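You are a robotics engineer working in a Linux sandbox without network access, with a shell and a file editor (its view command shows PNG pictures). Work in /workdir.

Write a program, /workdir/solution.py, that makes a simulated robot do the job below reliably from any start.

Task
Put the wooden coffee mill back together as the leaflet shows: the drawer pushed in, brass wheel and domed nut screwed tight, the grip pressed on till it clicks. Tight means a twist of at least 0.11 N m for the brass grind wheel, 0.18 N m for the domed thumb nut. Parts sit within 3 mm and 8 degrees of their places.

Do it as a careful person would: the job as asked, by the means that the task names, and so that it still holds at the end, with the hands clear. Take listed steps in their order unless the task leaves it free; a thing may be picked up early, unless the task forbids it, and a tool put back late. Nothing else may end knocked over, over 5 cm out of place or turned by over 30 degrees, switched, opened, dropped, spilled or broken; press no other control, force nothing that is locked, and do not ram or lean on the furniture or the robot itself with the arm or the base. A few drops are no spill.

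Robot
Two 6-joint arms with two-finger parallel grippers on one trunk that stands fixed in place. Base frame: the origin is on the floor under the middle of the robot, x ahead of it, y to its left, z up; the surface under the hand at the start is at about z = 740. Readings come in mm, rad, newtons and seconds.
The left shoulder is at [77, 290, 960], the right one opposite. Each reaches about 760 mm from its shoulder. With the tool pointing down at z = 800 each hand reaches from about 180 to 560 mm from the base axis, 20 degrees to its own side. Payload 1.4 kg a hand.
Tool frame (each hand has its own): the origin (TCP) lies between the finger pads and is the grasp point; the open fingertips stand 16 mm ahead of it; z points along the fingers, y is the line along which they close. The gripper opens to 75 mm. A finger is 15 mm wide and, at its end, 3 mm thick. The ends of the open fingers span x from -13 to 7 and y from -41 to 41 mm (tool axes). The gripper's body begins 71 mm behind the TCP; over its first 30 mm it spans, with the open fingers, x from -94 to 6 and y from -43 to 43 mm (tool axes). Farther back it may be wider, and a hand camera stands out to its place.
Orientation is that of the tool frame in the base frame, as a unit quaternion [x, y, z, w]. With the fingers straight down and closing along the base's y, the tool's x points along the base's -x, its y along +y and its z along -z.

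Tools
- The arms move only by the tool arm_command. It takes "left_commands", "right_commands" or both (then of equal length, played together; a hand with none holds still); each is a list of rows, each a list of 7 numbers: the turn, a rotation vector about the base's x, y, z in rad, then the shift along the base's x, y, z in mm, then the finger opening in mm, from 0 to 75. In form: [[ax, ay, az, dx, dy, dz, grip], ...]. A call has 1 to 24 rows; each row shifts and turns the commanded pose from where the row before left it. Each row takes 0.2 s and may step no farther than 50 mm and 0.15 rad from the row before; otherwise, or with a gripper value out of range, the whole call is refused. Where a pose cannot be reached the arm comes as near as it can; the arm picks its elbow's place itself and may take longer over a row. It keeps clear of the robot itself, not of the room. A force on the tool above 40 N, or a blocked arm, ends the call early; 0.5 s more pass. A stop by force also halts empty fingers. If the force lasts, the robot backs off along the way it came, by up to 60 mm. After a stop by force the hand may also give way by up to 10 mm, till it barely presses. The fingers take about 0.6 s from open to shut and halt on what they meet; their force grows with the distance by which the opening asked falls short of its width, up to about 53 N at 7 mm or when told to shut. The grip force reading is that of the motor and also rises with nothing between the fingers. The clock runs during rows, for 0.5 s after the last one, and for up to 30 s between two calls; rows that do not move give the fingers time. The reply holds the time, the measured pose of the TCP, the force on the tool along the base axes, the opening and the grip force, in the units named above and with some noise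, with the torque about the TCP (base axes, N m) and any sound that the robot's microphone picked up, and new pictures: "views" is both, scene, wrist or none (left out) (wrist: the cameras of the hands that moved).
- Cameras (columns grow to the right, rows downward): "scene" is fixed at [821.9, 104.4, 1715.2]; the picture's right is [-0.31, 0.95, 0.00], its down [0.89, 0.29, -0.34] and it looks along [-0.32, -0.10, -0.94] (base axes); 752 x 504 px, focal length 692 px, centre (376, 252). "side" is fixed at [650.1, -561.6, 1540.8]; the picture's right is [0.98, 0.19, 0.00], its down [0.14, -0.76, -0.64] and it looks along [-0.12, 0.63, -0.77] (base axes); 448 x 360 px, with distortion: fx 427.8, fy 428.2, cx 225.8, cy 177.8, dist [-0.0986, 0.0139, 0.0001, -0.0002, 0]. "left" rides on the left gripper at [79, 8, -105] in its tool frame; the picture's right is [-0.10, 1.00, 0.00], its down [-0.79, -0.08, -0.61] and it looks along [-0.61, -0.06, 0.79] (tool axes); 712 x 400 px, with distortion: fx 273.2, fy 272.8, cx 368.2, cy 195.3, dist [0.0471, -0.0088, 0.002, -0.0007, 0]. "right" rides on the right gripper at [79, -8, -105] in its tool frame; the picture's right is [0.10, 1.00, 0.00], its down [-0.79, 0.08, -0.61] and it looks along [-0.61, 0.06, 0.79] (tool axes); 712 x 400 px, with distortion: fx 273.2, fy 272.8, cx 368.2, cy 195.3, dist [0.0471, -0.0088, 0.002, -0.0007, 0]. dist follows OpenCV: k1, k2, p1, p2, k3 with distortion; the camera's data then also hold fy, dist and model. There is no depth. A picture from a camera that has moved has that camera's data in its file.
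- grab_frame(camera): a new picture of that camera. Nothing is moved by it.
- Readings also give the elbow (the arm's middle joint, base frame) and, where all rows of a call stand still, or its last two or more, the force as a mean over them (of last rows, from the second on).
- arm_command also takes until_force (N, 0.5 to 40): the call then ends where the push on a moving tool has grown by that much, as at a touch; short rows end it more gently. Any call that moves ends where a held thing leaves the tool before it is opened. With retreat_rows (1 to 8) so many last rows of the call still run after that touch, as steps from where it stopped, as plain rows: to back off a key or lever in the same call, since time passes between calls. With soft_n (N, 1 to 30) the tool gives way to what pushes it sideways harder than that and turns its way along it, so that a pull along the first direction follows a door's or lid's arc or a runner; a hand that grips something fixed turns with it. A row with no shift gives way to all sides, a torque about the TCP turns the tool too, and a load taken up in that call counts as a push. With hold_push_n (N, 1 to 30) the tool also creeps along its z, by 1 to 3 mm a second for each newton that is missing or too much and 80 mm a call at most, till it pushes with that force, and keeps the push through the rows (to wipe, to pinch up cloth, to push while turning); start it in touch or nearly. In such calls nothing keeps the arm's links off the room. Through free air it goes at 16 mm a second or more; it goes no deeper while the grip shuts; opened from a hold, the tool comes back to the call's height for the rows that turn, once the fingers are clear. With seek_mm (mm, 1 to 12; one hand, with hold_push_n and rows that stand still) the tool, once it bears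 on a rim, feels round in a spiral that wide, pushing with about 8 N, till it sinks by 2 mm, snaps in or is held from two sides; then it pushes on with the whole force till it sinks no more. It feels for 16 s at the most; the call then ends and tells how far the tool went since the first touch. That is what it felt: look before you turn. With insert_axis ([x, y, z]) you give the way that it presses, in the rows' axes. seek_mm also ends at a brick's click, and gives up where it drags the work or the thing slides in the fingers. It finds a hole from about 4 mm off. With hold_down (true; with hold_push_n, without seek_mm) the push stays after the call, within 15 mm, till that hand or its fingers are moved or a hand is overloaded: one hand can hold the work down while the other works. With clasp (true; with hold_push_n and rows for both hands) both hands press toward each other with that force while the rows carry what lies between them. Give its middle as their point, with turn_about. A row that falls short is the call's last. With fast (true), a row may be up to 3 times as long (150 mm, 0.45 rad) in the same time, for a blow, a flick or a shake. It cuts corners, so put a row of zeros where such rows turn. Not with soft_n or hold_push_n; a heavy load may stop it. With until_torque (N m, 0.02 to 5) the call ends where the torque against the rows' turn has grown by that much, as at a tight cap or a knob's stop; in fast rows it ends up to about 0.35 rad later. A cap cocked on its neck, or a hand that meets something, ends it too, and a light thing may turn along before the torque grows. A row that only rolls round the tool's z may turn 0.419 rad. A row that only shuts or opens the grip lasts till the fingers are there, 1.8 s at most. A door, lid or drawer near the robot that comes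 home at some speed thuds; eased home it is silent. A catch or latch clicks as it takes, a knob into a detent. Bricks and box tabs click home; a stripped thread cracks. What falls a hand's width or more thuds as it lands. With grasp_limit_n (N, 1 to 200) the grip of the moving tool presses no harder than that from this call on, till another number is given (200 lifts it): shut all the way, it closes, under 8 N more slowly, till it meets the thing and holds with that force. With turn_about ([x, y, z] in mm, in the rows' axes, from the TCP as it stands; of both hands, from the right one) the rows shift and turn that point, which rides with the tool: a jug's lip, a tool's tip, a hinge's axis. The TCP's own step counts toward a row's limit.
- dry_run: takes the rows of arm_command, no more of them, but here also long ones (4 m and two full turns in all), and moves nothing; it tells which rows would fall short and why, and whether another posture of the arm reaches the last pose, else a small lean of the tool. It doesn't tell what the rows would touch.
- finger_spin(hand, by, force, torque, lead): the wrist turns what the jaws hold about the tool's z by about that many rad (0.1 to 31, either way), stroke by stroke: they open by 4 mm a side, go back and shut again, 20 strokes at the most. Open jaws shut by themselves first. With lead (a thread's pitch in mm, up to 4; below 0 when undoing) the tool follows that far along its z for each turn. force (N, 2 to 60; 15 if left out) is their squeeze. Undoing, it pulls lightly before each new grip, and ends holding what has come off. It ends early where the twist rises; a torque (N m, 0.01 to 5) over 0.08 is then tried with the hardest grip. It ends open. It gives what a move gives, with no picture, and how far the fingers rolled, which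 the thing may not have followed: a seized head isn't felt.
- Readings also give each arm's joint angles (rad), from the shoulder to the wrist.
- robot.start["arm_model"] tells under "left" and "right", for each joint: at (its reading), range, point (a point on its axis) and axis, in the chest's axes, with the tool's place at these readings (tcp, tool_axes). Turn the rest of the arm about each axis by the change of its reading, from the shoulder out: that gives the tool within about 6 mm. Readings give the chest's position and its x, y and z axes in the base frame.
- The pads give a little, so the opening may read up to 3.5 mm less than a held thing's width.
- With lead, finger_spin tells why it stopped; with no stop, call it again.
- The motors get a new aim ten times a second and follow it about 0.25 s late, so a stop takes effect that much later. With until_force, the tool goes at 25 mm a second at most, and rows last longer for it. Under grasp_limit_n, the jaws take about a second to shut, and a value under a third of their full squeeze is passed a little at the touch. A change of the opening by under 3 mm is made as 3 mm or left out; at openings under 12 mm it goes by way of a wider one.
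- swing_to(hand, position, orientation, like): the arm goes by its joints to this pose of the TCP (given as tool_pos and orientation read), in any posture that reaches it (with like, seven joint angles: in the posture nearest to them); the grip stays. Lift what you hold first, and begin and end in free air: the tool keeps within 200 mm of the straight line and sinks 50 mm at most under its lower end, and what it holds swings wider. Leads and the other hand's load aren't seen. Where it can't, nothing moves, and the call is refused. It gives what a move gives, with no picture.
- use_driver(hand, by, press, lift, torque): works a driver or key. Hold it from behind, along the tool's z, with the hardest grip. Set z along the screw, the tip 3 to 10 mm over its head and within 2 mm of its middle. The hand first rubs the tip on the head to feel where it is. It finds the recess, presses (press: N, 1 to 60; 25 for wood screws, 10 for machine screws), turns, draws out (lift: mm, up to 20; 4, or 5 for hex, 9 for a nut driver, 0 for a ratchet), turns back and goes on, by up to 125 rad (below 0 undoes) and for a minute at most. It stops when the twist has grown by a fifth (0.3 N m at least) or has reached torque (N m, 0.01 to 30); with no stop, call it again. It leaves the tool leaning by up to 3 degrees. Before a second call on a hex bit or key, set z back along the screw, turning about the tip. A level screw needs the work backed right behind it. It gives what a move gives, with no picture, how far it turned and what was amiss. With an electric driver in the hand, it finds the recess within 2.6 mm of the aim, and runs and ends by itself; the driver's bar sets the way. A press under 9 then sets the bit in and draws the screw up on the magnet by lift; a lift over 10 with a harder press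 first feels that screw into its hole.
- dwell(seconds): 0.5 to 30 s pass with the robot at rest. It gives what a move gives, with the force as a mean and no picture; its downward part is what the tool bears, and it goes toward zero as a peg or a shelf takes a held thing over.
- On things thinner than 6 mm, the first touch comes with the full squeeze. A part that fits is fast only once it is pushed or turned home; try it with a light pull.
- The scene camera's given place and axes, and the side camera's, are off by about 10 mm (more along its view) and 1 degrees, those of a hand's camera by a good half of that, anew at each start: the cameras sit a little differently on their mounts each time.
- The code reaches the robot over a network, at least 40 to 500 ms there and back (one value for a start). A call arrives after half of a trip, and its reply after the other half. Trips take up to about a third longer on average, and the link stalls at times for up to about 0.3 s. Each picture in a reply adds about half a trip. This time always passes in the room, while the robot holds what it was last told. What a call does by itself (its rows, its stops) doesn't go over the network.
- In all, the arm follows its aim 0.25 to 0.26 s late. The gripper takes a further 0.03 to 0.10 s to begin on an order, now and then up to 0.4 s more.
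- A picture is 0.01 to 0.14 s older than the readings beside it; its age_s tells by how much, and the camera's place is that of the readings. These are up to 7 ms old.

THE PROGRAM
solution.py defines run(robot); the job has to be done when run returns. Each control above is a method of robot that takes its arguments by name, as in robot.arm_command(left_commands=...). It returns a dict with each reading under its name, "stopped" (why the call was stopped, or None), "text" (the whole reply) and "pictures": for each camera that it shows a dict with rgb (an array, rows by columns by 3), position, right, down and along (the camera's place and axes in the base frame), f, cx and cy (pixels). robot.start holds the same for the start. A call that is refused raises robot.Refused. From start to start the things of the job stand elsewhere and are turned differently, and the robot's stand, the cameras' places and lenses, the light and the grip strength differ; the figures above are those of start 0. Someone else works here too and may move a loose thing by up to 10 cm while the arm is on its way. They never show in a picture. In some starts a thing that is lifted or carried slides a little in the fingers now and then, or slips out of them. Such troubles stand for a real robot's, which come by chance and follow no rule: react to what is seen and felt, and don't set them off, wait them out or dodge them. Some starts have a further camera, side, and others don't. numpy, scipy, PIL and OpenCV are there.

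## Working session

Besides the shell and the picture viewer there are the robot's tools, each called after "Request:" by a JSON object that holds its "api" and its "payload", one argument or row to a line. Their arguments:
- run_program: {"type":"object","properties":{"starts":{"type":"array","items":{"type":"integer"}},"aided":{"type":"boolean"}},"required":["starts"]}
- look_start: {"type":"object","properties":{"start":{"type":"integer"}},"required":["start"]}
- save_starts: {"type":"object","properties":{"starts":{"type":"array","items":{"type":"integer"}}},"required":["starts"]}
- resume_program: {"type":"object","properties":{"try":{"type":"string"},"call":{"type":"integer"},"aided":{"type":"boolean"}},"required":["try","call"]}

Start 0 reads:
time_s: 0.0
left_tool_pos: [304.4, 136.5, 994.9]
left_orientation: [0.002, 1.0, 0.002, 0.0]
left_force: [0.1, 0.7, -0.1]
left_torque: [0.0, 0.01, -0.02]
left_finger_gap: 75.0
left_grasp_force: 0.0
left_joint angles: [0.518, 0.232, 0.0, 1.506, 1.405, 1.573, 0.515]
left_elbow: [129.9, 260.1, 1217.1]
right_tool_pos: [307.1, -299.3, 994.7]
right_orientation: [-0.001, 1.0, 0.002, 0.002]
right_force: [-0.5, -0.5, 0.0]
right_torque: [0.01, -0.02, -0.01]
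right_finger_gap: 75.0
right_grasp_force: 0.0
right_joint angles: [0.002, 0.07, 0.0, 1.693, 1.375, 1.567, 0.0]
right_elbow: [99.0, -299.9, 1223.0]
chest position: [-0.0, -0.0, 960.1]
chest axes: [[1.0, 0.0, 0.0], [0.0, 1.0, 0.0], [0.0, 0.0, 1.0]]
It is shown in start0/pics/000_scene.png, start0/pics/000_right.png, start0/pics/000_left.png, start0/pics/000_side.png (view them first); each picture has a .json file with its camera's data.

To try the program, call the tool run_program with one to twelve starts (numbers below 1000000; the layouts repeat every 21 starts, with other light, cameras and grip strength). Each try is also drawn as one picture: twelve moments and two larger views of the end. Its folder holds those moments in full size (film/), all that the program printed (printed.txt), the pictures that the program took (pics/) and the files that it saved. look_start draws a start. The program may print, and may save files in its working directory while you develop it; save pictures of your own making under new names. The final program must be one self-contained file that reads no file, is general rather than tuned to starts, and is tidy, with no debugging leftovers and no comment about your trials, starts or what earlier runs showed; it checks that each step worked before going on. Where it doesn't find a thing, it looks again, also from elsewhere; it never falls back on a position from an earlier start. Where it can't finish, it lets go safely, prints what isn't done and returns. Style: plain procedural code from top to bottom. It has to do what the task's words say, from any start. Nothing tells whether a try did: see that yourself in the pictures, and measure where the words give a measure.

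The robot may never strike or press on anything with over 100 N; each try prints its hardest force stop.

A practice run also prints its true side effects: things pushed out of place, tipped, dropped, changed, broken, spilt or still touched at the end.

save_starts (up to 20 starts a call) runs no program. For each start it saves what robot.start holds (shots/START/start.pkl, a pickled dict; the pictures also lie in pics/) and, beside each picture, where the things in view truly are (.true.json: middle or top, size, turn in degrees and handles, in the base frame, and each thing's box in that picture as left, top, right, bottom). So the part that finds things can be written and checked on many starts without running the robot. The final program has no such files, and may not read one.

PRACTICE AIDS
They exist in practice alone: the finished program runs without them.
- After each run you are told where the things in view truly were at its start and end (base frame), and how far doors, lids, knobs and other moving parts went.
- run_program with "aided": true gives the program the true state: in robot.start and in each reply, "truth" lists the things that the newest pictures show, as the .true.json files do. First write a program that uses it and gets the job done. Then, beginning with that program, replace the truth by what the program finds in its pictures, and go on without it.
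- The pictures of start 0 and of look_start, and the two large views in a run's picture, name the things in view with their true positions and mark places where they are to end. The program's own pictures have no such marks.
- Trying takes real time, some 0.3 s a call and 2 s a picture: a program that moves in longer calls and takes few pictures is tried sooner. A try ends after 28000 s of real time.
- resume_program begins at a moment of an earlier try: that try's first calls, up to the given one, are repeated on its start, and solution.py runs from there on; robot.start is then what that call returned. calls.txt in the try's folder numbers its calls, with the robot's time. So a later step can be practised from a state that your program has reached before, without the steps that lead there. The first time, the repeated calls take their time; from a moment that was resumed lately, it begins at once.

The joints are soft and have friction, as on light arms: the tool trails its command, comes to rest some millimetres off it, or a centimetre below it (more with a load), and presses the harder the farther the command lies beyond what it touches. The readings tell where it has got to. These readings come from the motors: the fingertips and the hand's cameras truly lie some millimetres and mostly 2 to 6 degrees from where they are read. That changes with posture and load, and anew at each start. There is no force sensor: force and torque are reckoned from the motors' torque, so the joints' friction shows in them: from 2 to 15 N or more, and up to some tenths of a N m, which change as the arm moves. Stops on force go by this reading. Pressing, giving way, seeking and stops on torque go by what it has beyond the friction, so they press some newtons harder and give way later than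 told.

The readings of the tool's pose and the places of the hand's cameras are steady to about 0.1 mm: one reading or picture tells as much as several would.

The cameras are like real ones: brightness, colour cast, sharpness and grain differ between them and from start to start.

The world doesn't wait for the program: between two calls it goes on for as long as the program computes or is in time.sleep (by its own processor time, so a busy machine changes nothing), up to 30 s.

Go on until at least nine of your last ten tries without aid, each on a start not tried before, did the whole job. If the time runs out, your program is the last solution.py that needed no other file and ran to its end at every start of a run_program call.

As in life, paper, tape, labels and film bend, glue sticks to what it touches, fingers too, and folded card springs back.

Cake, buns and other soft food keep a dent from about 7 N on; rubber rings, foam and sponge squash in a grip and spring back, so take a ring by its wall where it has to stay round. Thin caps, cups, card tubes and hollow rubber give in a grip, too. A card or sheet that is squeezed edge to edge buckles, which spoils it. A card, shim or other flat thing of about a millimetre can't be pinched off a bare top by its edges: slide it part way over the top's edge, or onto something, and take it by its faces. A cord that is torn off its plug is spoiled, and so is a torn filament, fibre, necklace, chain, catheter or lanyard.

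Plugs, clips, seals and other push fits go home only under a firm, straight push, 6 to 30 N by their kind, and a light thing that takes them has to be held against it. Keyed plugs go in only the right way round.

```bash
cd /workdir; ls -laR . | head -50; cat start0/pics/*.json; nproc; free -g; python3 -V; pip list 2>/dev/null
```

```text
.:
total 16
drwxr-xr-x  4 agent agent 4096 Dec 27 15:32 .
drwxr-xr-x 22 root  root  4096 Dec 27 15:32 ..
drwxr-xr-x  2 agent agent 4096 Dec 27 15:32 pics
drwxr-xr-x  3 agent agent 4096 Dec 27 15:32 start0

./pics:
total 8
drwxr-xr-x 2 agent agent 4096 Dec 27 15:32 .
drwxr-xr-x 4 agent agent 4096 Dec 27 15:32 ..

./start0:
total 12
drwxr-xr-x 3 agent agent 4096 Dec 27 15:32 .
drwxr-xr-x 4 agent agent 4096 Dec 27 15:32 ..
drwxr-xr-x 2 agent agent 4096 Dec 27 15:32 pics

./start0/pics:
total 1640
drwxr-xr-x 2 agent agent   4096 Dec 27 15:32 .
drwxr-xr-x 3 agent agent   4096 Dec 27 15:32 ..
-rw-r--r-- 1 agent agent    274 Jan  1  1970 000_left.json
-rw-r--r-- 1 agent agent 373693 Jan  1  1970 000_left.png
-rw-r--r-- 1 agent agent    274 Jan  1  1970 000_right.json
-rw-r--r-- 1 agent agent 416816 Jan  1  1970 000_right.png
-rw-r--r-- 1 agent agent    192 Jan  1  1970 000_scene.json
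-rw-r--r-- 1 agent agent 581008 Jan  1  1970 000_scene.png
-rw-r--r-- 1 agent agent    273 Jan  1  1970 000_side.json
-rw-r--r-- 1 agent agent 274498 Jan  1  1970 000_side.png
{"position": [224.6, 144.3, 1101.0], "right": [0.1005, 0.9949, 0.003], "down": [0.7869, -0.0813, 0.6116], "along": [0.6087, -0.0591, -0.7911], "f": 273.2, "cx": 368.2, "cy": 195.3, "fy": 272.8, "dist": [0.0471, -0.0088, 0.002, -0.0007, 0], "model": "radial", "age_s": 0.043}{"position": [227.7, -306.7, 1099.9], "right": [-0.0992, 0.9951, 0.003], "down": [0.7855, 0.0764, 0.6141], "along": [0.6108, 0.0634, -0.7892], "f": 273.2, "cx": 368.2, "cy": 195.3, "fy": 272.8, "dist": [0.0471, -0.0088, 0.002, -0.0007, 0], "model": "radial", "age_s": 0.024}{"position": [821.9, 104.4, 1715.2], "right": [-0.3091, 0.951, 0.0], "down": [0.8945, 0.2907, -0.3396], "along": [-0.323, -0.105, -0.9406], "f": 692.4, "cx": 376.0, "cy": 252.0, "age_s": 0.06}{"position": [650.1, -561.6, 1540.8], "right": [0.9827, 0.1854, 0.0], "down": [0.143, -0.7578, -0.6366], "along": [-0.118, 0.6256, -0.7712], "f": 427.8, "cx": 225.8, "cy": 177.8, "fy": 428.2, "dist": [-0.0986, 0.0139, 0.0001, -0.0002, 0], "model": "radial", "age_s": 0.046}2
               total        used        free      shared  buff/cache   available
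Mem:               3           0           3           0           0           3
Swap:              0           0           0
Python 3.13.15
```

View /workdir/start0/pics/000_scene.png

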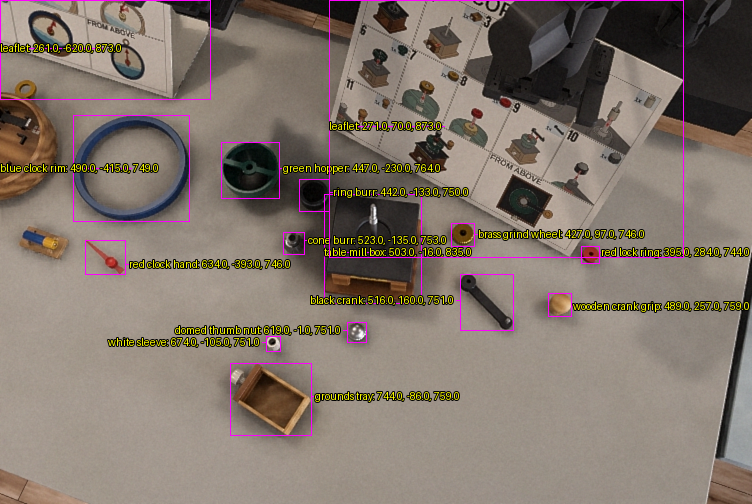

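View /workdir/start0/pics/000_right.png

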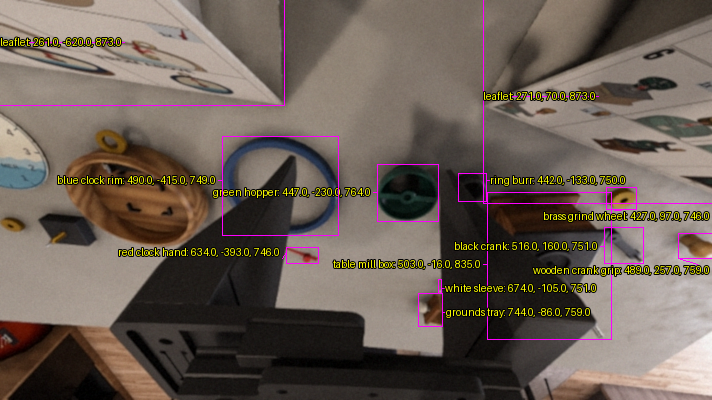

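View /workdir/start0/pics/000_left.png

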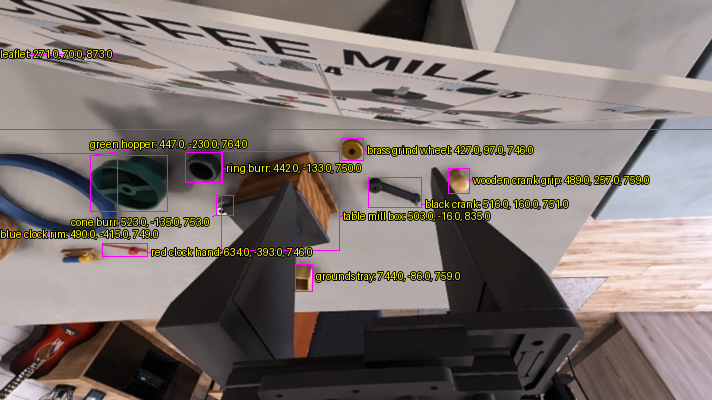

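View /workdir/start0/pics/000_side.png

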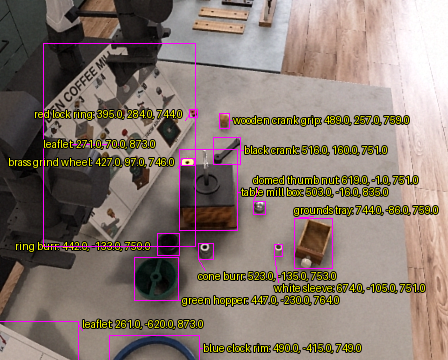

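Request:
{"api": "save_starts", "payload": {
  "starts": [0,1,2,3,4,5,6,7,8,9,10,11,12,13,14,15,16,17,18,19]
}}

```text
shots/0: start.pkl, pics/000_scene.true.json, pics/000_right.true.json, pics/000_left.true.json, pics/000_side.true.json
shots/1: start.pkl, pics/000_scene.true.json, pics/000_right.true.json, pics/000_left.true.json, pics/000_side.true.json
shots/2: start.pkl, pics/000_scene.true.json, pics/000_right.true.json, pics/000_left.true.json, pics/000_side.true.json
shots/3: start.pkl, pics/000_scene.true.json, pics/000_right.true.json, pics/000_left.true.json, pics/000_side.true.json
shots/4: start.pkl, pics/000_scene.true.json, pics/000_right.true.json, pics/000_left.true.json, pics/000_side.true.json
shots/5: start.pkl, pics/000_scene.true.json, pics/000_right.true.json, pics/000_left.true.json, pics/000_side.true.json
shots/6: start.pkl, pics/000_scene.true.json, pics/000_right.true.json, pics/000_left.true.json, pics/000_side.true.json
shots/7: start.pkl, pics/000_scene.true.json, pics/000_right.true.json, pics/000_left.true.json, pics/000_side.true.json
shots/8: start.pkl, pics/000_scene.true.json, pics/000_right.true.json, pics/000_left.true.json, pics/000_side.true.json
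shots/9: start.pkl, pics/000_scene.true.json, pics/000_right.true.json, pics/000_left.true.json, pics/000_side.true.json
shots/10: start.pkl, pics/000_scene.true.json, pics/000_right.true.json, pics/000_left.true.json, pics/000_side.true.json
shots/11: start.pkl, pics/000_scene.true.json, pics/000_right.true.json, pics/000_left.true.json, pics/000_side.true.json
shots/12: start.pkl, pics/000_scene.true.json, pics/000_right.true.json, pics/000_left.true.json, pics/000_side.true.json
shots/13: start.pkl, pics/000_scene.true.json, pics/000_right.true.json, pics/000_left.true.json, pics/000_side.true.json
shots/14: start.pkl, pics/000_scene.true.json, pics/000_right.true.json, pics/000_left.true.json, pics/000_side.true.json
shots/15: start.pkl, pics/000_scene.true.json, pics/000_right.true.json, pics/000_left.true.json, pics/000_side.true.json
shots/16: start.pkl, pics/000_scene.true.json, pics/000_right.true.json, pics/000_left.true.json, pics/000_side.true.json
shots/17: start.pkl, pics/000_scene.true.json, pics/000_right.true.json, pics/000_left.true.json, pics/000_side.true.json
shots/18: start.pkl, pics/000_scene.true.json, pics/000_right.true.json, pics/000_left.true.json, pics/000_side.true.json
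shots/19: start.pkl, pics/000_scene.true.json, pics/000_right.true.json, pics/000_left.true.json, pics/000_side.true.json
```

```bash
cd /workdir; ls -R shots | head -40; python3 -c "
import cv2, numpy, scipy, PIL; print(cv2.__version__, numpy.__version__, scipy.__version__, PIL.__version__)"; python3 -c "help('modules')" 2>/dev/null | tail -80; which gcc g++ cc clang
```

```text
shots:
0
1
10
11
12
13
14
15
16
17
18
19
2
3
4
5
6
7
8
9

shots/0:
pics
start.pkl

shots/0/pics:
000_left.json
000_left.png
000_left.true.json
000_right.json
000_right.png
000_right.true.json
000_scene.json
000_scene.png
000_scene.true.json
000_side.json
000_side.png
000_side.true.json

4.12.0 2.3.5 1.16.1 12.3.0
__future__          _string             fileinput           resource
__hello__           _strptime           fnmatch             rlcompleter
__phello__          _struct             fractions           robot_link
_abc                _suggestions        fsspec              runpy
_aix_support        _symtable           ftplib              sched
_android_support    _sysconfig          functools           scipy
_apple_support      _sysconfigdata__linux_x86_64-linux-gnu gc                  secrets
_ast                _testbuffer         genericpath         select
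_asyncio            _testcapi           getopt              selectors
_bisect             _testclinic         getpass             shelve
_blake2             _testclinic_limited gettext             shlex
_bz2                _testexternalinspection glfw                shutil
_codecs             _testimportmultiple glob                signal
_codecs_cn          _testinternalcapi   graphlib            site
_codecs_hk          _testlimitedcapi    grp                 smtplib
_codecs_iso2022     _testmultiphase     gzip                socket
_codecs_jp          _testsinglephase    hashlib             socketserver
_codecs_kr          _thread             heapq               sqlite3
_codecs_tw          _threading_local    hmac                sre_compile
_collections        _tokenize           html                sre_constants
_collections_abc    _tracemalloc        http                sre_parse
_colorize           _typing             idlelib             ssl
_compat_pickle      _uuid               imaplib             stat
_compression        _warnings           importlib           statistics
_contextvars        _weakref            importlib_resources string
_csv                _weakrefset         inspect             stringprep
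_ctypes             _xxtestfuzz         io                  struct
_ctypes_test        _zoneinfo           ipaddress           subprocess
_curses             abc                 itertools           symtable
_curses_panel       absl                json                sys
_datetime           antigravity         keyword             sysconfig
_dbm                argparse            linecache           syslog
_decimal            array               locale              tabnanny
_elementtree        ast                 logging             tarfile
_functools          asyncio             lzma                tempfile
_gdbm               atexit              mailbox             termios
_hashlib            base64              marshal             test
_heapq              bdb                 math                textwrap
_imp                binascii            mimetypes           this
_interpchannels     bisect              mmap                threading
_interpqueues       builtins            modulefinder        time
_interpreters       bz2                 mujoco              timeit
_io                 cProfile            multiprocessing     tkinter
_ios_support        calendar            netrc               token
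_json               cmath               ntpath              tokenize
_locale             cmd                 nturl2path          tomllib
_lsprof             code                numbers             trace
_lzma               codecs              numpy               traceback
_markupbase         codeop              opcode              tracemalloc
_md5                collections         operator            tty
_multibytecodec     colorsys            optparse            turtle
_multiprocessing    compileall          os                  turtledemo
_opcode             concurrent          pathlib             types
_opcode_metadata    configparser        pdb                 typing
_operator           contextlib          pickle              typing_extensions
_osx_support        contextvars         pickletools         unicodedata
_pickle             copy                pkgutil             unittest
_posixshmem         copyreg             platform            urllib
_posixsubprocess    csv                 plistlib            uuid
_py_abc             ctypes              poplib              venv
_pydatetime         curses              posix               warnings
_pydecimal          cv2                 posixpath           wave
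_pyio               dataclasses         pprint              weakref
_pylong             datetime            profile             webbrowser
_pyrepl             dbm                 pstats              wsgiref
_queue              decimal             pty                 xml
_random             difflib             pwd                 xmlrpc
_sha1               dis                 py_compile          xxlimited
_sha2               doctest             pyclbr              xxlimited_35
_sha3               email               pydoc               xxsubtype
_signal             encodings           pydoc_data          zipapp
_sitebuiltins       ensurepip           pyexpat             zipfile
_socket             enum                queue               zipimport
_sqlite3            errno               quopri              zipp
_sre                etils               random              zlib
_ssl                faulthandler        re                  zoneinfo

Enter any module name to get more help.  Or, type "modules spam" to search
for modules whose name or summary contain the string "spam".
which: no gcc in (/usr/local/sbin:/usr/local/bin:/usr/sbin:/usr/bin:/sbin:/bin)
which: no g++ in (/usr/local/sbin:/usr/local/bin:/usr/sbin:/usr/bin:/sbin:/bin)
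which: no cc in (/usr/local/sbin:/usr/local/bin:/usr/sbin:/usr/bin:/sbin:/bin)
which: no clang in (/usr/local/sbin:/usr/local/bin:/usr/sbin:/usr/bin:/sbin:/bin)
```

```bash
cd /workdir; cat shots/0/pics/000_scene.true.json; echo; python3 -c "
import pickle
s=pickle.load(open('shots/0/start.pkl','rb'))
for k,v in s.items():
    if k=='pictures':
        for c,p in v.items(): print(c,{a:(b.shape if a=='rgb' else b) for a,b in p.items()})
    else: print(k,v)
"
```

```text
{"time_s": 0.0, "things": [{"name": "table mill box", "centre": [503.0, -16.0, 835.0], "size": [128.0, 128.0, 190.0], "yaw": 102.0, "tilt": 0, "foot_top_z": [740.0, 930.0], "box": [324, 194, 421, 303]}, {"name": "cone burr", "centre": [523.0, -135.0, 753.0], "size": [30.0, 30.0, 26.0], "yaw": 94.0, "tilt": 0, "foot_top_z": [740.0, 766.0], "box": [283, 232, 304, 254]}, {"name": "ring burr", "centre": [442.0, -133.0, 750.0], "size": [44.0, 43.0, 20.0], "yaw": 84.0, "tilt": 0, "foot_top_z": [740.0, 760.0], "box": [299, 179, 329, 211]}, {"name": "white sleeve", "centre": [674.0, -105.0, 751.0], "size": [16.0, 16.0, 22.0], "yaw": 97.0, "tilt": 0, "foot_top_z": [740.0, 762.0], "box": [266, 336, 280, 351]}, {"name": "green hopper", "centre": [447.0, -230.0, 764.0], "size": [84.0, 82.0, 49.0], "yaw": 93.0, "tilt": 0, "foot_top_z": [740.0, 789.0], "box": [221, 142, 279, 198]}, {"name": "red lock ring", "centre": [395.0, 284.0, 744.0], "size": [24.0, 24.0, 8.0], "yaw": 73.0, "tilt": 0, "foot_top_z": [740.0, 748.0], "box": [581, 246, 599, 263]}, {"name": "black crank", "centre": [516.0, 160.0, 751.0], "size": [98.0, 22.0, 22.0], "yaw": 61.0, "tilt": 0, "foot_top_z": [740.0, 762.0], "box": [460, 274, 513, 330]}, {"name": "grounds tray", "centre": [744.0, -86.0, 759.0], "size": [56.0, 106.0, 38.0], "yaw": -12.0, "tilt":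 0, "foot_top_z": [740.0, 778.0], "box": [230, 363, 311, 435]}, {"name": "brass grind wheel", "centre": [427.0, 97.0, 746.0], "size": [32.0, 32.0, 12.0], "yaw": 78.0, "tilt": 0, "foot_top_z": [740.0, 752.0], "box": [451, 223, 474, 246]}, {"name": "domed thumb nut", "centre": [619.0, -1.0, 751.0], "size": [26.0, 26.0, 22.0], "yaw": 74.0, "tilt": 0, "foot_top_z": [740.0, 761.0], "box": [347, 322, 366, 342]}, {"name": "wooden crank grip", "centre": [489.0, 257.0, 759.0], "size": [29.0, 29.0, 37.0], "yaw": 98.0, "tilt": 0, "foot_top_z": [740.0, 777.0], "box": [548, 293, 571, 316]}, {"name": "leaflet", "centre": [271.0, 70.0, 873.0], "size": [420.0, 193.0, 265.0], "yaw": 78.0, "tilt": 0, "foot_top_z": [740.0, 1005.0], "box": [329, 0, 683, 257]}, {"name": "blue clock rim", "centre": [490.0, -415.0, 749.0], "size": [172.0, 172.0, 18.0], "yaw": 90.0, "tilt": 0, "foot_top_z": [740.0, 758.0], "box": [73, 115, 189, 221]}, {"name": "leaflet", "centre": [261.0, -620.0, 873.0], "size": [420.0, 193.0, 265.0], "yaw": 90.0, "tilt": 0, "foot_top_z": [740.0, 1005.0], "box": [0, 0, 210, 99]}, {"name": "red clock hand", "centre": [634.0, -393.0, 746.0], "size": [15.0, 78.0, 12.0], "yaw": 160.0, "tilt": 0, "foot_top_z": [740.0, 752.0], "box": [85, 240, 125, 274]}]}
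stopped None
text time_s: 0.0
left_tool_pos: [304.4, 136.5, 994.9]
left_orientation: [0.002, 1.0, 0.002, 0.0]
left_force: [0.1, 0.7, -0.1]
left_torque: [0.0, 0.01, -0.02]
left_finger_gap: 75.0
left_grasp_force: 0.0
left_joint angles: [0.518, 0.232, 0.0, 1.506, 1.405, 1.573, 0.515]
left_elbow: [129.9, 260.1, 1217.1]
right_tool_pos: [307.1, -299.3, 994.7]
right_orientation: [-0.001, 1.0, 0.002, 0.002]
right_force: [-0.5, -0.5, 0.0]
right_torque: [0.01, -0.02, -0.01]
right_finger_gap: 75.0
right_grasp_force: 0.0
right_joint angles: [0.002, 0.07, 0.0, 1.693, 1.375, 1.567, 0.0]
right_elbow: [99.0, -299.9, 1223.0]
chest position: [-0.0, -0.0, 960.1]
chest axes: [[1.0, 0.0, 0.0], [0.0, 1.0, 0.0], [0.0, 0.0, 1.0]]
time_s 0.0
left_tool_pos [304.4, 136.5, 994.9]
left_orientation [0.002, 1.0, 0.002, 0.0]
left_force [0.1, 0.7, -0.1]
left_torque [0.0, 0.01, -0.02]
left_finger_gap 75.0
left_grasp_force 0.0
left_joint angles [0.518, 0.232, 0.0, 1.506, 1.405, 1.573, 0.515]
left_elbow [129.9, 260.1, 1217.1]
right_tool_pos [307.1, -299.3, 994.7]
right_orientation [-0.001, 1.0, 0.002, 0.002]
right_force [-0.5, -0.5, 0.0]
right_torque [0.01, -0.02, -0.01]
right_finger_gap 75.0
right_grasp_force 0.0
right_joint angles [0.002, 0.07, 0.0, 1.693, 1.375, 1.567, 0.0]
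right_elbow [99.0, -299.9, 1223.0]
chest position [-0.0, -0.0, 960.1]
chest axes [[1.0, 0.0, 0.0], [0.0, 1.0, 0.0], [0.0, 0.0, 1.0]]
scene {'position': array([ 821.9,  104.4, 1715.2]), 'right': array([-0.3091,  0.951 ,  0.    ]), 'down': array([ 0.8945,  0.2907, -0.3396]), 'along': array([-0.323 , -0.105 , -0.9406]), 'f': 692.4, 'cx': 376.0, 'cy': 252.0, 'age_s': 0.06, 'rgb': (504, 752, 3)}
right {'position': array([ 227.7, -306.7, 1099.9]), 'right': array([-0.0992,  0.9951,  0.003 ]), 'down': array([0.7855, 0.0764, 0.6141]), 'along': array([ 0.6108,  0.0634, -0.7892]), 'f': 273.2, 'cx': 368.2, 'cy': 195.3, 'fy': 272.8, 'dist': array([ 0.0471, -0.0088,  0.002 , -0.0007,  0.    ]), 'model': 'radial', 'age_s': 0.024, 'rgb': (400, 712, 3)}
left {'position': array([ 224.6,  144.3, 1101. ]), 'right': array([0.1005, 0.9949, 0.003 ]), 'down': array([ 0.7869, -0.0813,  0.6116]), 'along': array([ 0.6087, -0.0591, -0.7911]), 'f': 273.2, 'cx': 368.2, 'cy': 195.3, 'fy': 272.8, 'dist': array([ 0.0471, -0.0088,  0.002 , -0.0007,  0.    ]), 'model': 'radial', 'age_s': 0.043, 'rgb': (400, 712, 3)}
side {'position': array([ 650.1, -561.6, 1540.8]), 'right': array([0.9827, 0.1854, 0.    ]), 'down': array([ 0.143 , -0.7578, -0.6366]), 'along': array([-0.118 ,  0.6256, -0.7712]), 'f': 427.8, 'cx': 225.8, 'cy': 177.8, 'fy': 428.2, 'dist': array([-0.0986,  0.0139,  0.0001, -0.0002,  0.    ]), 'model': 'radial', 'age_s': 0.046, 'rgb': (360, 448, 3)}
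arm_model {'left': {'at': [0.51766, 0.23143, 0.0, 1.50692, 1.40447, 1.57324, 0.51452], 'range': [[-2.58309, 3.01942], [-1.53589, 2.05949], [0.0, 0.0], [0.03491, 3.05433], [-1.53589, 1.53589], [0.03491, 3.10669], [-2.05949, 2.05949]], 'point': [[60.0, 300.0, -40.9], [77.4, 290.1, 0.0], [77.4, 290.1, 0.0], [130.0, 260.1, 257.0], [348.6, 135.6, 275.2], [382.9, 116.1, 201.2], [348.5, 135.8, 165.9]], 'axis': [[0.0, 0.0, -1.0], [0.4949, 0.869, 0.0], [0.0, 0.0, 0.0], [0.4949, 0.869, 0.0], [0.4949, 0.869, 0.0], [0.869, -0.4949, -0.0013], [0.0, -0.0028, 1.0]], 'slides': [False, False, False, False, False, False, False], 'tcp': [304.5, 136.3, 34.9], 'tool_axes': [[-1.0, 0.0033, 0.0], [0.0033, 1.0, 0.0028], [0.0, 0.0028, -1.0]]}, 'right': {'at': [0.00105, 0.07051, 0.0, 1.69332, 1.37514, 1.56765, -0.00052], 'range': [[-2.58309, 3.01942], [-1.53589, 2.05949], [0.0, 0.0], [0.03491, 3.05433], [-1.53589, 1.53589], [0.03491, 3.10669], [-2.05949, 2.05949]], 'point': [[60.0, -300.0, -40.9], [80.0, -300.0, 0.0], [80.0, -300.0, 0.0], [98.6, -299.9, 263.3], [350.5, -299.7, 275.2], [390.2, -299.7, 201.3], [350.8, -299.6, 165.9]], 'axis': [[0.0, 0.0, 1.0], [-0.001, 1.0, 0.0], [0.0, 0.0, 0.0], [-0.001, 1.0, 0.0], [-0.001, 1.0, 0.0], [-1.0, -0.001, -0.0027], [0.0027, 0.0031, -1.0]], 'slides': [False, False, False, False, False, False, False], 'tcp': [307.2, -299.3, 34.8], 'tool_axes': [[-1.0, -0.0016, -0.0027], [-0.0016, 1.0, 0.0031], [0.0027, 0.0031, -1.0]]}}
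```

View /workdir/shots/0/pics/000_scene.png

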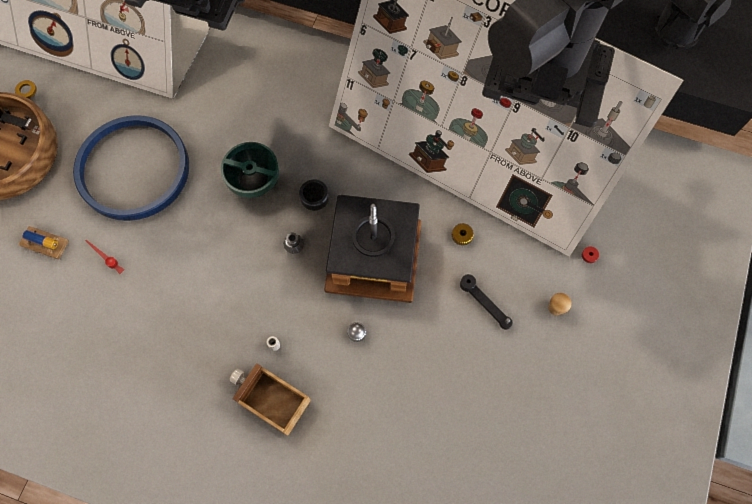

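```bash
cd /workdir; mkdir -p v; python3 -c "
import cv2, numpy as np
for k in range(5):
    ims=[cv2.imread(f'shots/{i}/pics/000_scene.png') for i in range(4*k,4*k+4)]
    ims=[cv2.putText(cv2.resize(im,(752,504)),str(4*k+j),(10,490),0,1,(0,0,255),2) for j,im in enumerate(ims)]
    cv2.imwrite(f'v/sc{k}.png',np.vstack([np.hstack(ims[:2]),np.hstack(ims[2:])]))
"
python3 -c "
import json,glob,pickle
for i in range(20):
    T={}
    for c in ['scene','left','right','side']:
        try:
            for t in json.load(open(f'shots/{i}/pics/000_{c}.true.json'))['things']:
                T[(t['name'],tuple(t['centre']))]=t
        except FileNotFoundError: pass
    s=pickle.load(open(f'shots/{i}/start.pkl','rb'))
    print('==',i,list(s['pictures']),s['pictures']['scene']['rgb'].shape,s['pictures']['scene']['position'],s['pictures']['scene']['f'],s['left_tool_pos'],s['right_tool_pos'],s['chest position'])
    print('; '.join(f\"{t['name']} {[int(x) for x in t['centre']]} y{int(t['yaw'])} t{t['tilt']}\" for t in T.values()))
"
```

```text
== 0 ['scene', 'right', 'left', 'side'] (504, 752, 3) [ 821.9  104.4 1715.2] 692.4 [304.4, 136.5, 994.9] [307.1, -299.3, 994.7] [-0.0, -0.0, 960.1]
table mill box [503, -16, 835] y102 t0; cone burr [523, -135, 753] y94 t0; ring burr [442, -133, 750] y84 t0; white sleeve [674, -105, 751] y97 t0; green hopper [447, -230, 764] y93 t0; red lock ring [395, 284, 744] y73 t0; black crank [516, 160, 751] y61 t0; grounds tray [744, -86, 759] y-12 t0; brass grind wheel [427, 97, 746] y78 t0; domed thumb nut [619, -1, 751] y74 t0; wooden crank grip [489, 257, 759] y98 t0; leaflet [271, 70, 873] y78 t0; blue clock rim [490, -415, 749] y90 t0; leaflet [261, -620, 873] y90 t0; red clock hand [634, -393, 746] y160 t0
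== 1 ['scene', 'right', 'left', 'side'] (504, 752, 3) [ 531.   234.3 1878.9] 692.4 [263.3, 457.2, 993.5] [258.3, -467.3, 992.6] [-0.1, -0.0, 960.0]
table mill box [524, -15, 835] y87 t0; cone burr [518, -150, 753] y118 t0; ring burr [438, -157, 750] y74 t0; white sleeve [528, -219, 751] y88 t0; green hopper [437, -252, 764] y90 t0; red lock ring [446, 145, 744] y80 t0; black crank [547, 153, 751] y66 t0; grounds tray [655, -159, 759] y21 t0; brass grind wheel [458, 93, 746] y105 t0; domed thumb nut [679, 117, 751] y68 t0; wooden crank grip [734, 121, 759] y99 t0; leaflet [261, -620, 873] y90 t0; blue clock rim [490, -415, 749] y90 t0; deck board [380, 730, 747] y180 t0; tide clock case [515, -620, 760] y90 t0
== 2 ['scene', 'right', 'left', 'side'] (504, 752, 3) [ 810.7  -79.1 1773. ] 692.4 [293.7, 159.4, 994.4] [262.1, -457.5, 992.3] [0.0, -0.1, 960.0]
table mill box [452, -7, 835] y80 t0; cone burr [516, -125, 753] y66 t0; ring burr [414, -128, 750] y80 t0; white sleeve [632, -144, 751] y119 t0; green hopper [426, -232, 764] y107 t0; red lock ring [406, 151, 744] y77 t0; black crank [574, 118, 751] y98 t0; grounds tray [717, -169, 759] y12 t0; brass grind wheel [474, 122, 746] y94 t0; domed thumb nut [661, -20, 751] y79 t0; wooden crank grip [496, 192, 759] y55 t0; leaflet [261, -620, 873] y90 t0; leaflet [261, -10, 873] y90 t0; blue clock rim [490, -415, 749] y90 t0; tide clock case [515, -620, 760] y90 t0
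== 3 ['scene', 'right', 'left', 'side'] (504, 752, 3) [ 879.   -26.5 1851.2] 692.4 [264.9, 455.0, 994.1] [257.2, -469.6, 993.1] [-0.0, -0.1, 960.0]
table mill box [500, -14, 835] y84 t0; cone burr [608, -64, 753] y64 t0; ring burr [473, -151, 750] y81 t0; white sleeve [514, -216, 751] y65 t0; green hopper [440, -246, 764] y99 t0; red lock ring [519, 233, 744] y82 t0; black crank [564, 133, 751] y102 t0; grounds tray [743, -79, 759] y8 t0; brass grind wheel [404, 91, 746] y96 t0; domed thumb nut [624, 44, 751] y70 t0; wooden crank grip [502, 105, 759] y50 t0; leaflet [261, -620, 873] y90 t0; blue clock rim [490, -415, 749] y90 t0; tide clock case [515, -620, 760] y90 t0; deck board [380, 730, 747] y180 t0
== 4 ['scene', 'right', 'left', 'side'] (504, 752, 3) [ 854.9   21.4 1765.5] 692.4 [253.7, 471.5, 993.4] [301.4, -143.5, 994.6] [0.2, -0.1, 960.2]
table mill box [464, 9, 835] y95 t0; cone burr [641, 3, 753] y61 t0; ring burr [456, -99, 750] y87 t0; white sleeve [534, -237, 751] y67 t0; green hopper [452, -217, 764] y91 t0; red lock ring [482, 209, 744] y79 t0; black crank [538, 175, 751] y91 t0; grounds tray [707, -144, 759] y22 t0; brass grind wheel [452, 121, 746] y123 t0; domed thumb nut [607, 90, 751] y126 t0; wooden crank grip [724, 163, 759] y91 t0; leaflet [267, -3, 873] y90 t0; deck board [380, 730, 747] y180 t0; blue clock rim [490, -415, 749] y90 t0; deck board [380, 820, 747] y180 t0
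== 5 ['scene', 'right', 'left', 'side'] (504, 752, 3) [ 415.5 -193.2 1875.1] 692.4 [257.8, 463.1, 992.8] [262.2, -458.8, 1030.3] [-0.0, -0.2, 959.9]
table mill box [484, -11, 835] y79 t0; cone burr [610, -86, 753] y124 t0; ring burr [456, -158, 750] y98 t0; white sleeve [576, -138, 751] y95 t0; green hopper [455, -261, 764] y76 t0; red lock ring [553, 112, 744] y104 t0; black crank [487, 161, 751] y94 t0; grounds tray [650, -213, 759] y-17 t0; brass grind wheel [420, 111, 746] y88 t0; domed thumb nut [566, 163, 751] y64 t0; wooden crank grip [543, 216, 759] y121 t0; leaflet [261, -620, 873] y90 t0; blue clock rim [490, -415, 749] y90 t0; deck board [380, 730, 747] y180 t0; tide clock case [515, -620, 760] y90 t0
== 6 ['scene', 'right', 'left', 'side'] (504, 752, 3) [ 799.4 -298.4 1754.9] 659.1 [289.5, 166.0, 994.4] [263.1, -457.9, 993.9] [0.1, -0.1, 959.9]
table mill box [461, -7, 835] y98 t0; cone burr [646, -55, 753] y68 t0; ring burr [422, -164, 750] y85 t0; white sleeve [519, -127, 751] y76 t0; green hopper [454, -255, 764] y80 t0; red lock ring [439, 230, 744] y94 t0; black crank [550, 142, 751] y56 t0; grounds tray [647, -232, 759] y39 t0; brass grind wheel [453, 137, 746] y73 t0; domed thumb nut [603, 62, 751] y64 t0; wooden crank grip [627, 218, 759] y115 t0; leaflet [261, -620, 873] y90 t0; leaflet [275, -13, 873] y89 t0; blue clock rim [490, -415, 749] y90 t0; tide clock case [515, -620, 760] y90 t0
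== 7 ['scene', 'right', 'left', 'side'] (504, 752, 3) [ 850.6 -145.  1746. ] 692.4 [297.9, 149.0, 995.0] [264.0, -460.7, 993.5] [-0.0, -0.0, 959.9]
table mill box [471, -4, 835] y103 t0; cone burr [550, -126, 753] y72 t0; ring burr [470, -129, 750] y121 t0; white sleeve [584, -198, 751] y61 t0; green hopper [434, -252, 764] y94 t0; red lock ring [405, 160, 744] y79 t0; black crank [510, 205, 751] y122 t0; grounds tray [688, -62, 759] y10 t0; brass grind wheel [410, 109, 746] y76 t0; domed thumb nut [622, 51, 751] y111 t0; wooden crank grip [517, 122, 759] y70 t0; leaflet [261, -620, 873] y90 t0; leaflet [269, 3, 873] y91 t0; blue clock rim [490, -415, 749] y90 t0; tide clock case [515, -620, 760] y90 t0; clock cell [644, -485, 755] y90 t6
== 8 ['scene', 'right', 'left', 'side'] (504, 752, 3) [ 472.4 -296.7 1869.9] 692.4 [254.7, 470.9, 993.7] [269.2, -455.4, 993.8] [-0.1, 0.0, 960.1]
table mill box [500, -17, 835] y100 t0; cone burr [529, -148, 753] y98 t0; ring burr [430, -129, 750] y88 t0; white sleeve [559, -245, 751] y108 t0; green hopper [461, -235, 764] y81 t0; red lock ring [492, 211, 744] y86 t0; black crank [546, 149, 751] y74 t0; grounds tray [694, -115, 759] y-14 t0; brass grind wheel [423, 137, 746] y83 t0; domed thumb nut [655, 151, 751] y104 t0; wooden crank grip [612, 253, 759] y116 t0; leaflet [261, -620, 873] y90 t0; blue clock rim [490, -415, 749] y90 t0; deck board [380, 730, 747] y180 t0; tide clock case [515, -620, 760] y90 t0; clock cell [644, -485, 755] y90 t6
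== 9 ['scene', 'right', 'left', 'side'] (504, 752, 3) [ 430.9 -280.8 1780.9] 692.4 [299.9, 144.4, 994.8] [259.3, -466.1, 992.1] [-0.0, -0.2, 959.8]
table mill box [483, -19, 835] y82 t0; cone burr [612, -36, 753] y112 t0; ring burr [439, -134, 750] y74 t0; white sleeve [565, -184, 751] y92 t0; green hopper [471, -228, 764] y83 t0; red lock ring [440, 207, 744] y82 t0; black crank [504, 142, 751] y98 t0; grounds tray [644, -218, 759] y28 t0; brass grind wheel [426, 112, 746] y100 t0; domed thumb nut [693, 45, 751] y114 t0; wooden crank grip [567, 108, 759] y73 t0; leaflet [261, -620, 873] y90 t0; leaflet [278, -25, 873] y86 t0; blue clock rim [490, -415, 749] y90 t0; tide clock case [515, -620, 760] y90 t0
== 10 ['scene', 'right', 'left', 'side'] (504, 752, 3) [ 645.   157.9 1710.4] 674.3 [285.9, 172.5, 994.5] [306.4, -136.0, 995.2] [-0.1, -0.1, 960.2]
table mill box [529, -2, 835] y101 t0; cone burr [493, -127, 753] y94 t0; ring burr [435, -148, 750] y78 t0; white sleeve [557, -231, 751] y117 t0; green hopper [444, -238, 764] y93 t0; red lock ring [449, 195, 744] y72 t0; black crank [531, 158, 751] y63 t0; grounds tray [714, -161, 759] y-15 t0; brass grind wheel [426, 119, 746] y105 t0; domed thumb nut [642, 97, 751] y60 t0; wooden crank grip [513, 285, 759] y72 t0; leaflet [286, -4, 873] y90 t0; blue clock rim [490, -415, 749] y90 t0
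== 11 ['scene', 'right', 'left', 'side'] (504, 752, 3) [ 842.9 -108.6 1778.1] 692.4 [264.0, 455.9, 993.7] [311.8, -119.8, 994.5] [-0.2, -0.2, 960.0]
table mill box [465, -23, 835] y92 t0; cone burr [505, -138, 753] y68 t0; ring burr [427, -175, 750] y81 t0; white sleeve [517, -215, 751] y93 t0; green hopper [449, -265, 764] y90 t0; red lock ring [477, 229, 744] y105 t0; black crank [570, 153, 751] y89 t0; grounds tray [638, -147, 759] y14 t0; brass grind wheel [442, 122, 746] y120 t0; domed thumb nut [571, 30, 751] y83 t0; wooden crank grip [722, 130, 759] y101 t0; leaflet [282, -24, 873] y88 t0; deck board [380, 730, 747] y180 t0; blue clock rim [490, -415, 749] y90 t0
== 12 ['scene', 'right', 'left', 'side'] (504, 752, 3) [ 347.8   21.4 1895.9] 692.4 [257.6, 468.0, 993.1] [266.7, -458.8, 992.8] [-0.1, 0.2, 960.0]
table mill box [444, -13, 835] y94 t0; cone burr [567, -98, 753] y100 t0; ring burr [464, -122, 750] y87 t0; white sleeve [417, -152, 751] y98 t0; green hopper [468, -238, 764] y101 t0; red lock ring [464, 184, 744] y97 t0; black crank [559, 114, 751] y100 t0; grounds tray [704, -155, 759] y-34 t0; brass grind wheel [414, 123, 746] y63 t0; domed thumb nut [680, 53, 751] y99 t0; wooden crank grip [579, 238, 759] y88 t0; leaflet [261, -620, 873] y90 t0; blue clock rim [490, -415, 749] y90 t0; deck board [380, 730, 747] y180 t0; tide clock case [515, -620, 760] y90 t0; clock cell [644, -485, 755] y90 t6
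== 13 ['scene', 'right', 'left', 'side'] (504, 752, 3) [ 849.2   -4.7 1860.9] 692.4 [259.1, 463.3, 1028.0] [264.4, -461.4, 992.7] [-0.0, 0.0, 959.9]
table mill box [451, 3, 835] y79 t0; cone burr [550, -119, 753] y114 t0; ring burr [462, -121, 750] y72 t0; white sleeve [508, -208, 751] y72 t0; green hopper [418, -241, 764] y86 t0; red lock ring [482, 211, 744] y112 t0; black crank [527, 186, 751] y90 t0; grounds tray [751, -80, 759] y13 t0; brass grind wheel [400, 143, 746] y83 t0; domed thumb nut [633, 20, 751] y63 t0; wooden crank grip [723, 72, 759] y104 t0; leaflet [261, -620, 873] y90 t0; blue clock rim [490, -415, 749] y90 t0; tide clock case [515, -620, 760] y90 t0; deck board [380, 730, 747] y180 t0; clock cell [644, -485, 755] y90 t6
== 14 ['scene', 'right', 'left', 'side'] (504, 752, 3) [ 778.7 -128.7 1777.9] 692.4 [295.2, 156.6, 994.9] [262.1, -458.6, 993.4] [0.1, 0.1, 959.9]
table mill box [446, -6, 835] y83 t0; cone burr [639, -37, 753] y118 t0; ring burr [451, -120, 750] y76 t0; white sleeve [533, -230, 751] y100 t0; green hopper [430, -224, 764] y71 t0; red lock ring [415, 237, 744] y113 t0; black crank [508, 143, 751] y122 t0; grounds tray [616, -181, 759] y-12 t0; brass grind wheel [434, 129, 746] y116 t0; domed thumb nut [562, 1, 751] y104 t0; wooden crank grip [750, 128, 759] y120 t0; leaflet [261, -620, 873] y90 t0; leaflet [261, -10, 873] y90 t0; blue clock rim [490, -415, 749] y90 t0; tide clock case [515, -620, 760] y90 t0
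== 15 ['scene', 'right', 'left', 'side'] (504, 752, 3) [ 492.3 -157.3 1827. ] 692.4 [298.4, 149.4, 994.9] [267.3, -458.4, 993.2] [0.0, 0.2, 959.9]
table mill box [465, -2, 835] y105 t0; cone burr [542, -165, 753] y119 t0; ring burr [423, -125, 750] y100 t0; white sleeve [563, -219, 751] y114 t0; green hopper [450, -230, 764] y110 t0; red lock ring [550, 218, 744] y88 t0; black crank [573, 107, 751] y85 t0; grounds tray [633, -86, 759] y12 t0; brass grind wheel [428, 121, 746] y81 t0; domed thumb nut [693, 26, 751] y108 t0; wooden crank grip [491, 234, 759] y123 t0; leaflet [261, -620, 873] y90 t0; leaflet [261, -10, 873] y90 t0; blue clock rim [490, -415, 749] y90 t0; tide clock case [515, -620, 760] y90 t0; clock cell [644, -485, 755] y90 t6
== 16 ['scene', 'right', 'left', 'side'] (504, 752, 3) [ 790.7 -263.  1772.8] 692.4 [303.2, 141.0, 1021.1] [274.4, -448.9, 993.1] [0.0, 0.0, 959.9]
table mill box [464, 1, 835] y79 t0; cone burr [519, -112, 753] y83 t0; ring burr [442, -120, 750] y75 t0; white sleeve [571, -117, 751] y87 t0; green hopper [464, -222, 764] y92 t0; red lock ring [430, 227, 744] y110 t0; black crank [542, 176, 751] y94 t0; grounds tray [718, -129, 759] y-5 t0; brass grind wheel [444, 144, 746] y87 t0; domed thumb nut [605, 92, 751] y76 t0; wooden crank grip [533, 281, 759] y125 t0; leaflet [261, -620, 873] y90 t0; leaflet [266, 1, 873] y89 t0; blue clock rim [490, -415, 749] y90 t0; tide clock case [515, -620, 760] y90 t0; clock cell [644, -485, 755] y90 t6
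== 17 ['scene', 'right', 'left', 'side'] (504, 752, 3) [ 359.1 -173.1 1883.9] 692.4 [255.3, 472.6, 993.7] [267.6, -452.0, 992.3] [0.0, -0.0, 960.1]
table mill box [445, -1, 835] y85 t0; cone burr [510, -146, 753] y91 t0; ring burr [428, -135, 750] y108 t0; white sleeve [589, -147, 751] y84 t0; green hopper [461, -255, 764] y116 t0; red lock ring [468, 218, 744] y57 t0; black crank [545, 155, 751] y104 t0; grounds tray [688, -205, 759] y32 t0; brass grind wheel [444, 113, 746] y104 t0; domed thumb nut [636, 82, 751] y122 t0; wooden crank grip [497, 271, 759] y86 t0; leaflet [261, -620, 873] y90 t0; blue clock rim [490, -415, 749] y90 t0; deck board [380, 730, 747] y-180 t0; tide clock case [515, -620, 760] y90 t0; deck board [380, 820, 747] y-180 t0
== 18 ['scene', 'right', 'left', 'side'] (504, 752, 3) [ 491.9 -215.2 1883.9] 692.4 [256.0, 465.6, 1013.5] [266.6, -458.9, 994.7] [0.1, 0.1, 960.0]
table mill box [455, 8, 835] y84 t0; cone burr [606, -44, 753] y65 t0; ring burr [450, -113, 750] y92 t0; white sleeve [534, -182, 751] y77 t0; green hopper [441, -228, 764] y79 t0; red lock ring [407, 204, 744] y111 t0; black crank [511, 188, 751] y72 t0; grounds tray [711, -83, 759] y10 t0; brass grind wheel [431, 126, 746] y59 t0; domed thumb nut [705, 9, 751] y127 t0; wooden crank grip [631, 97, 759] y76 t0; leaflet [261, -620, 873] y90 t0; blue clock rim [490, -415, 749] y90 t0; tide clock case [515, -620, 760] y90 t0; deck board [380, 730, 747] y180 t0; clock cell [644, -485, 755] y90 t6
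== 19 ['scene', 'right', 'left', 'side'] (504, 752, 3) [ 806.9 -130.1 1856.5] 692.4 [249.7, 478.3, 993.5] [274.1, -449.2, 993.1] [-0.1, 0.0, 960.1]
table mill box [462, 5, 835] y97 t0; cone burr [571, -46, 753] y65 t0; ring burr [457, -118, 750] y116 t0; white sleeve [540, -137, 751] y93 t0; green hopper [435, -239, 764] y55 t0; red lock ring [462, 193, 744] y74 t0; black crank [528, 184, 751] y97 t0; grounds tray [631, -182, 759] y-27 t0; brass grind wheel [436, 123, 746] y94 t0; domed thumb nut [623, 84, 751] y114 t0; wooden crank grip [546, 285, 759] y55 t0; leaflet [261, -620, 873] y90 t0; blue clock rim [490, -415, 749] y90 t0; deck board [380, 730, 747] y180 t0; tide clock case [515, -620, 760] y90 t0; deck board [380, 820, 747] y180 t0
```

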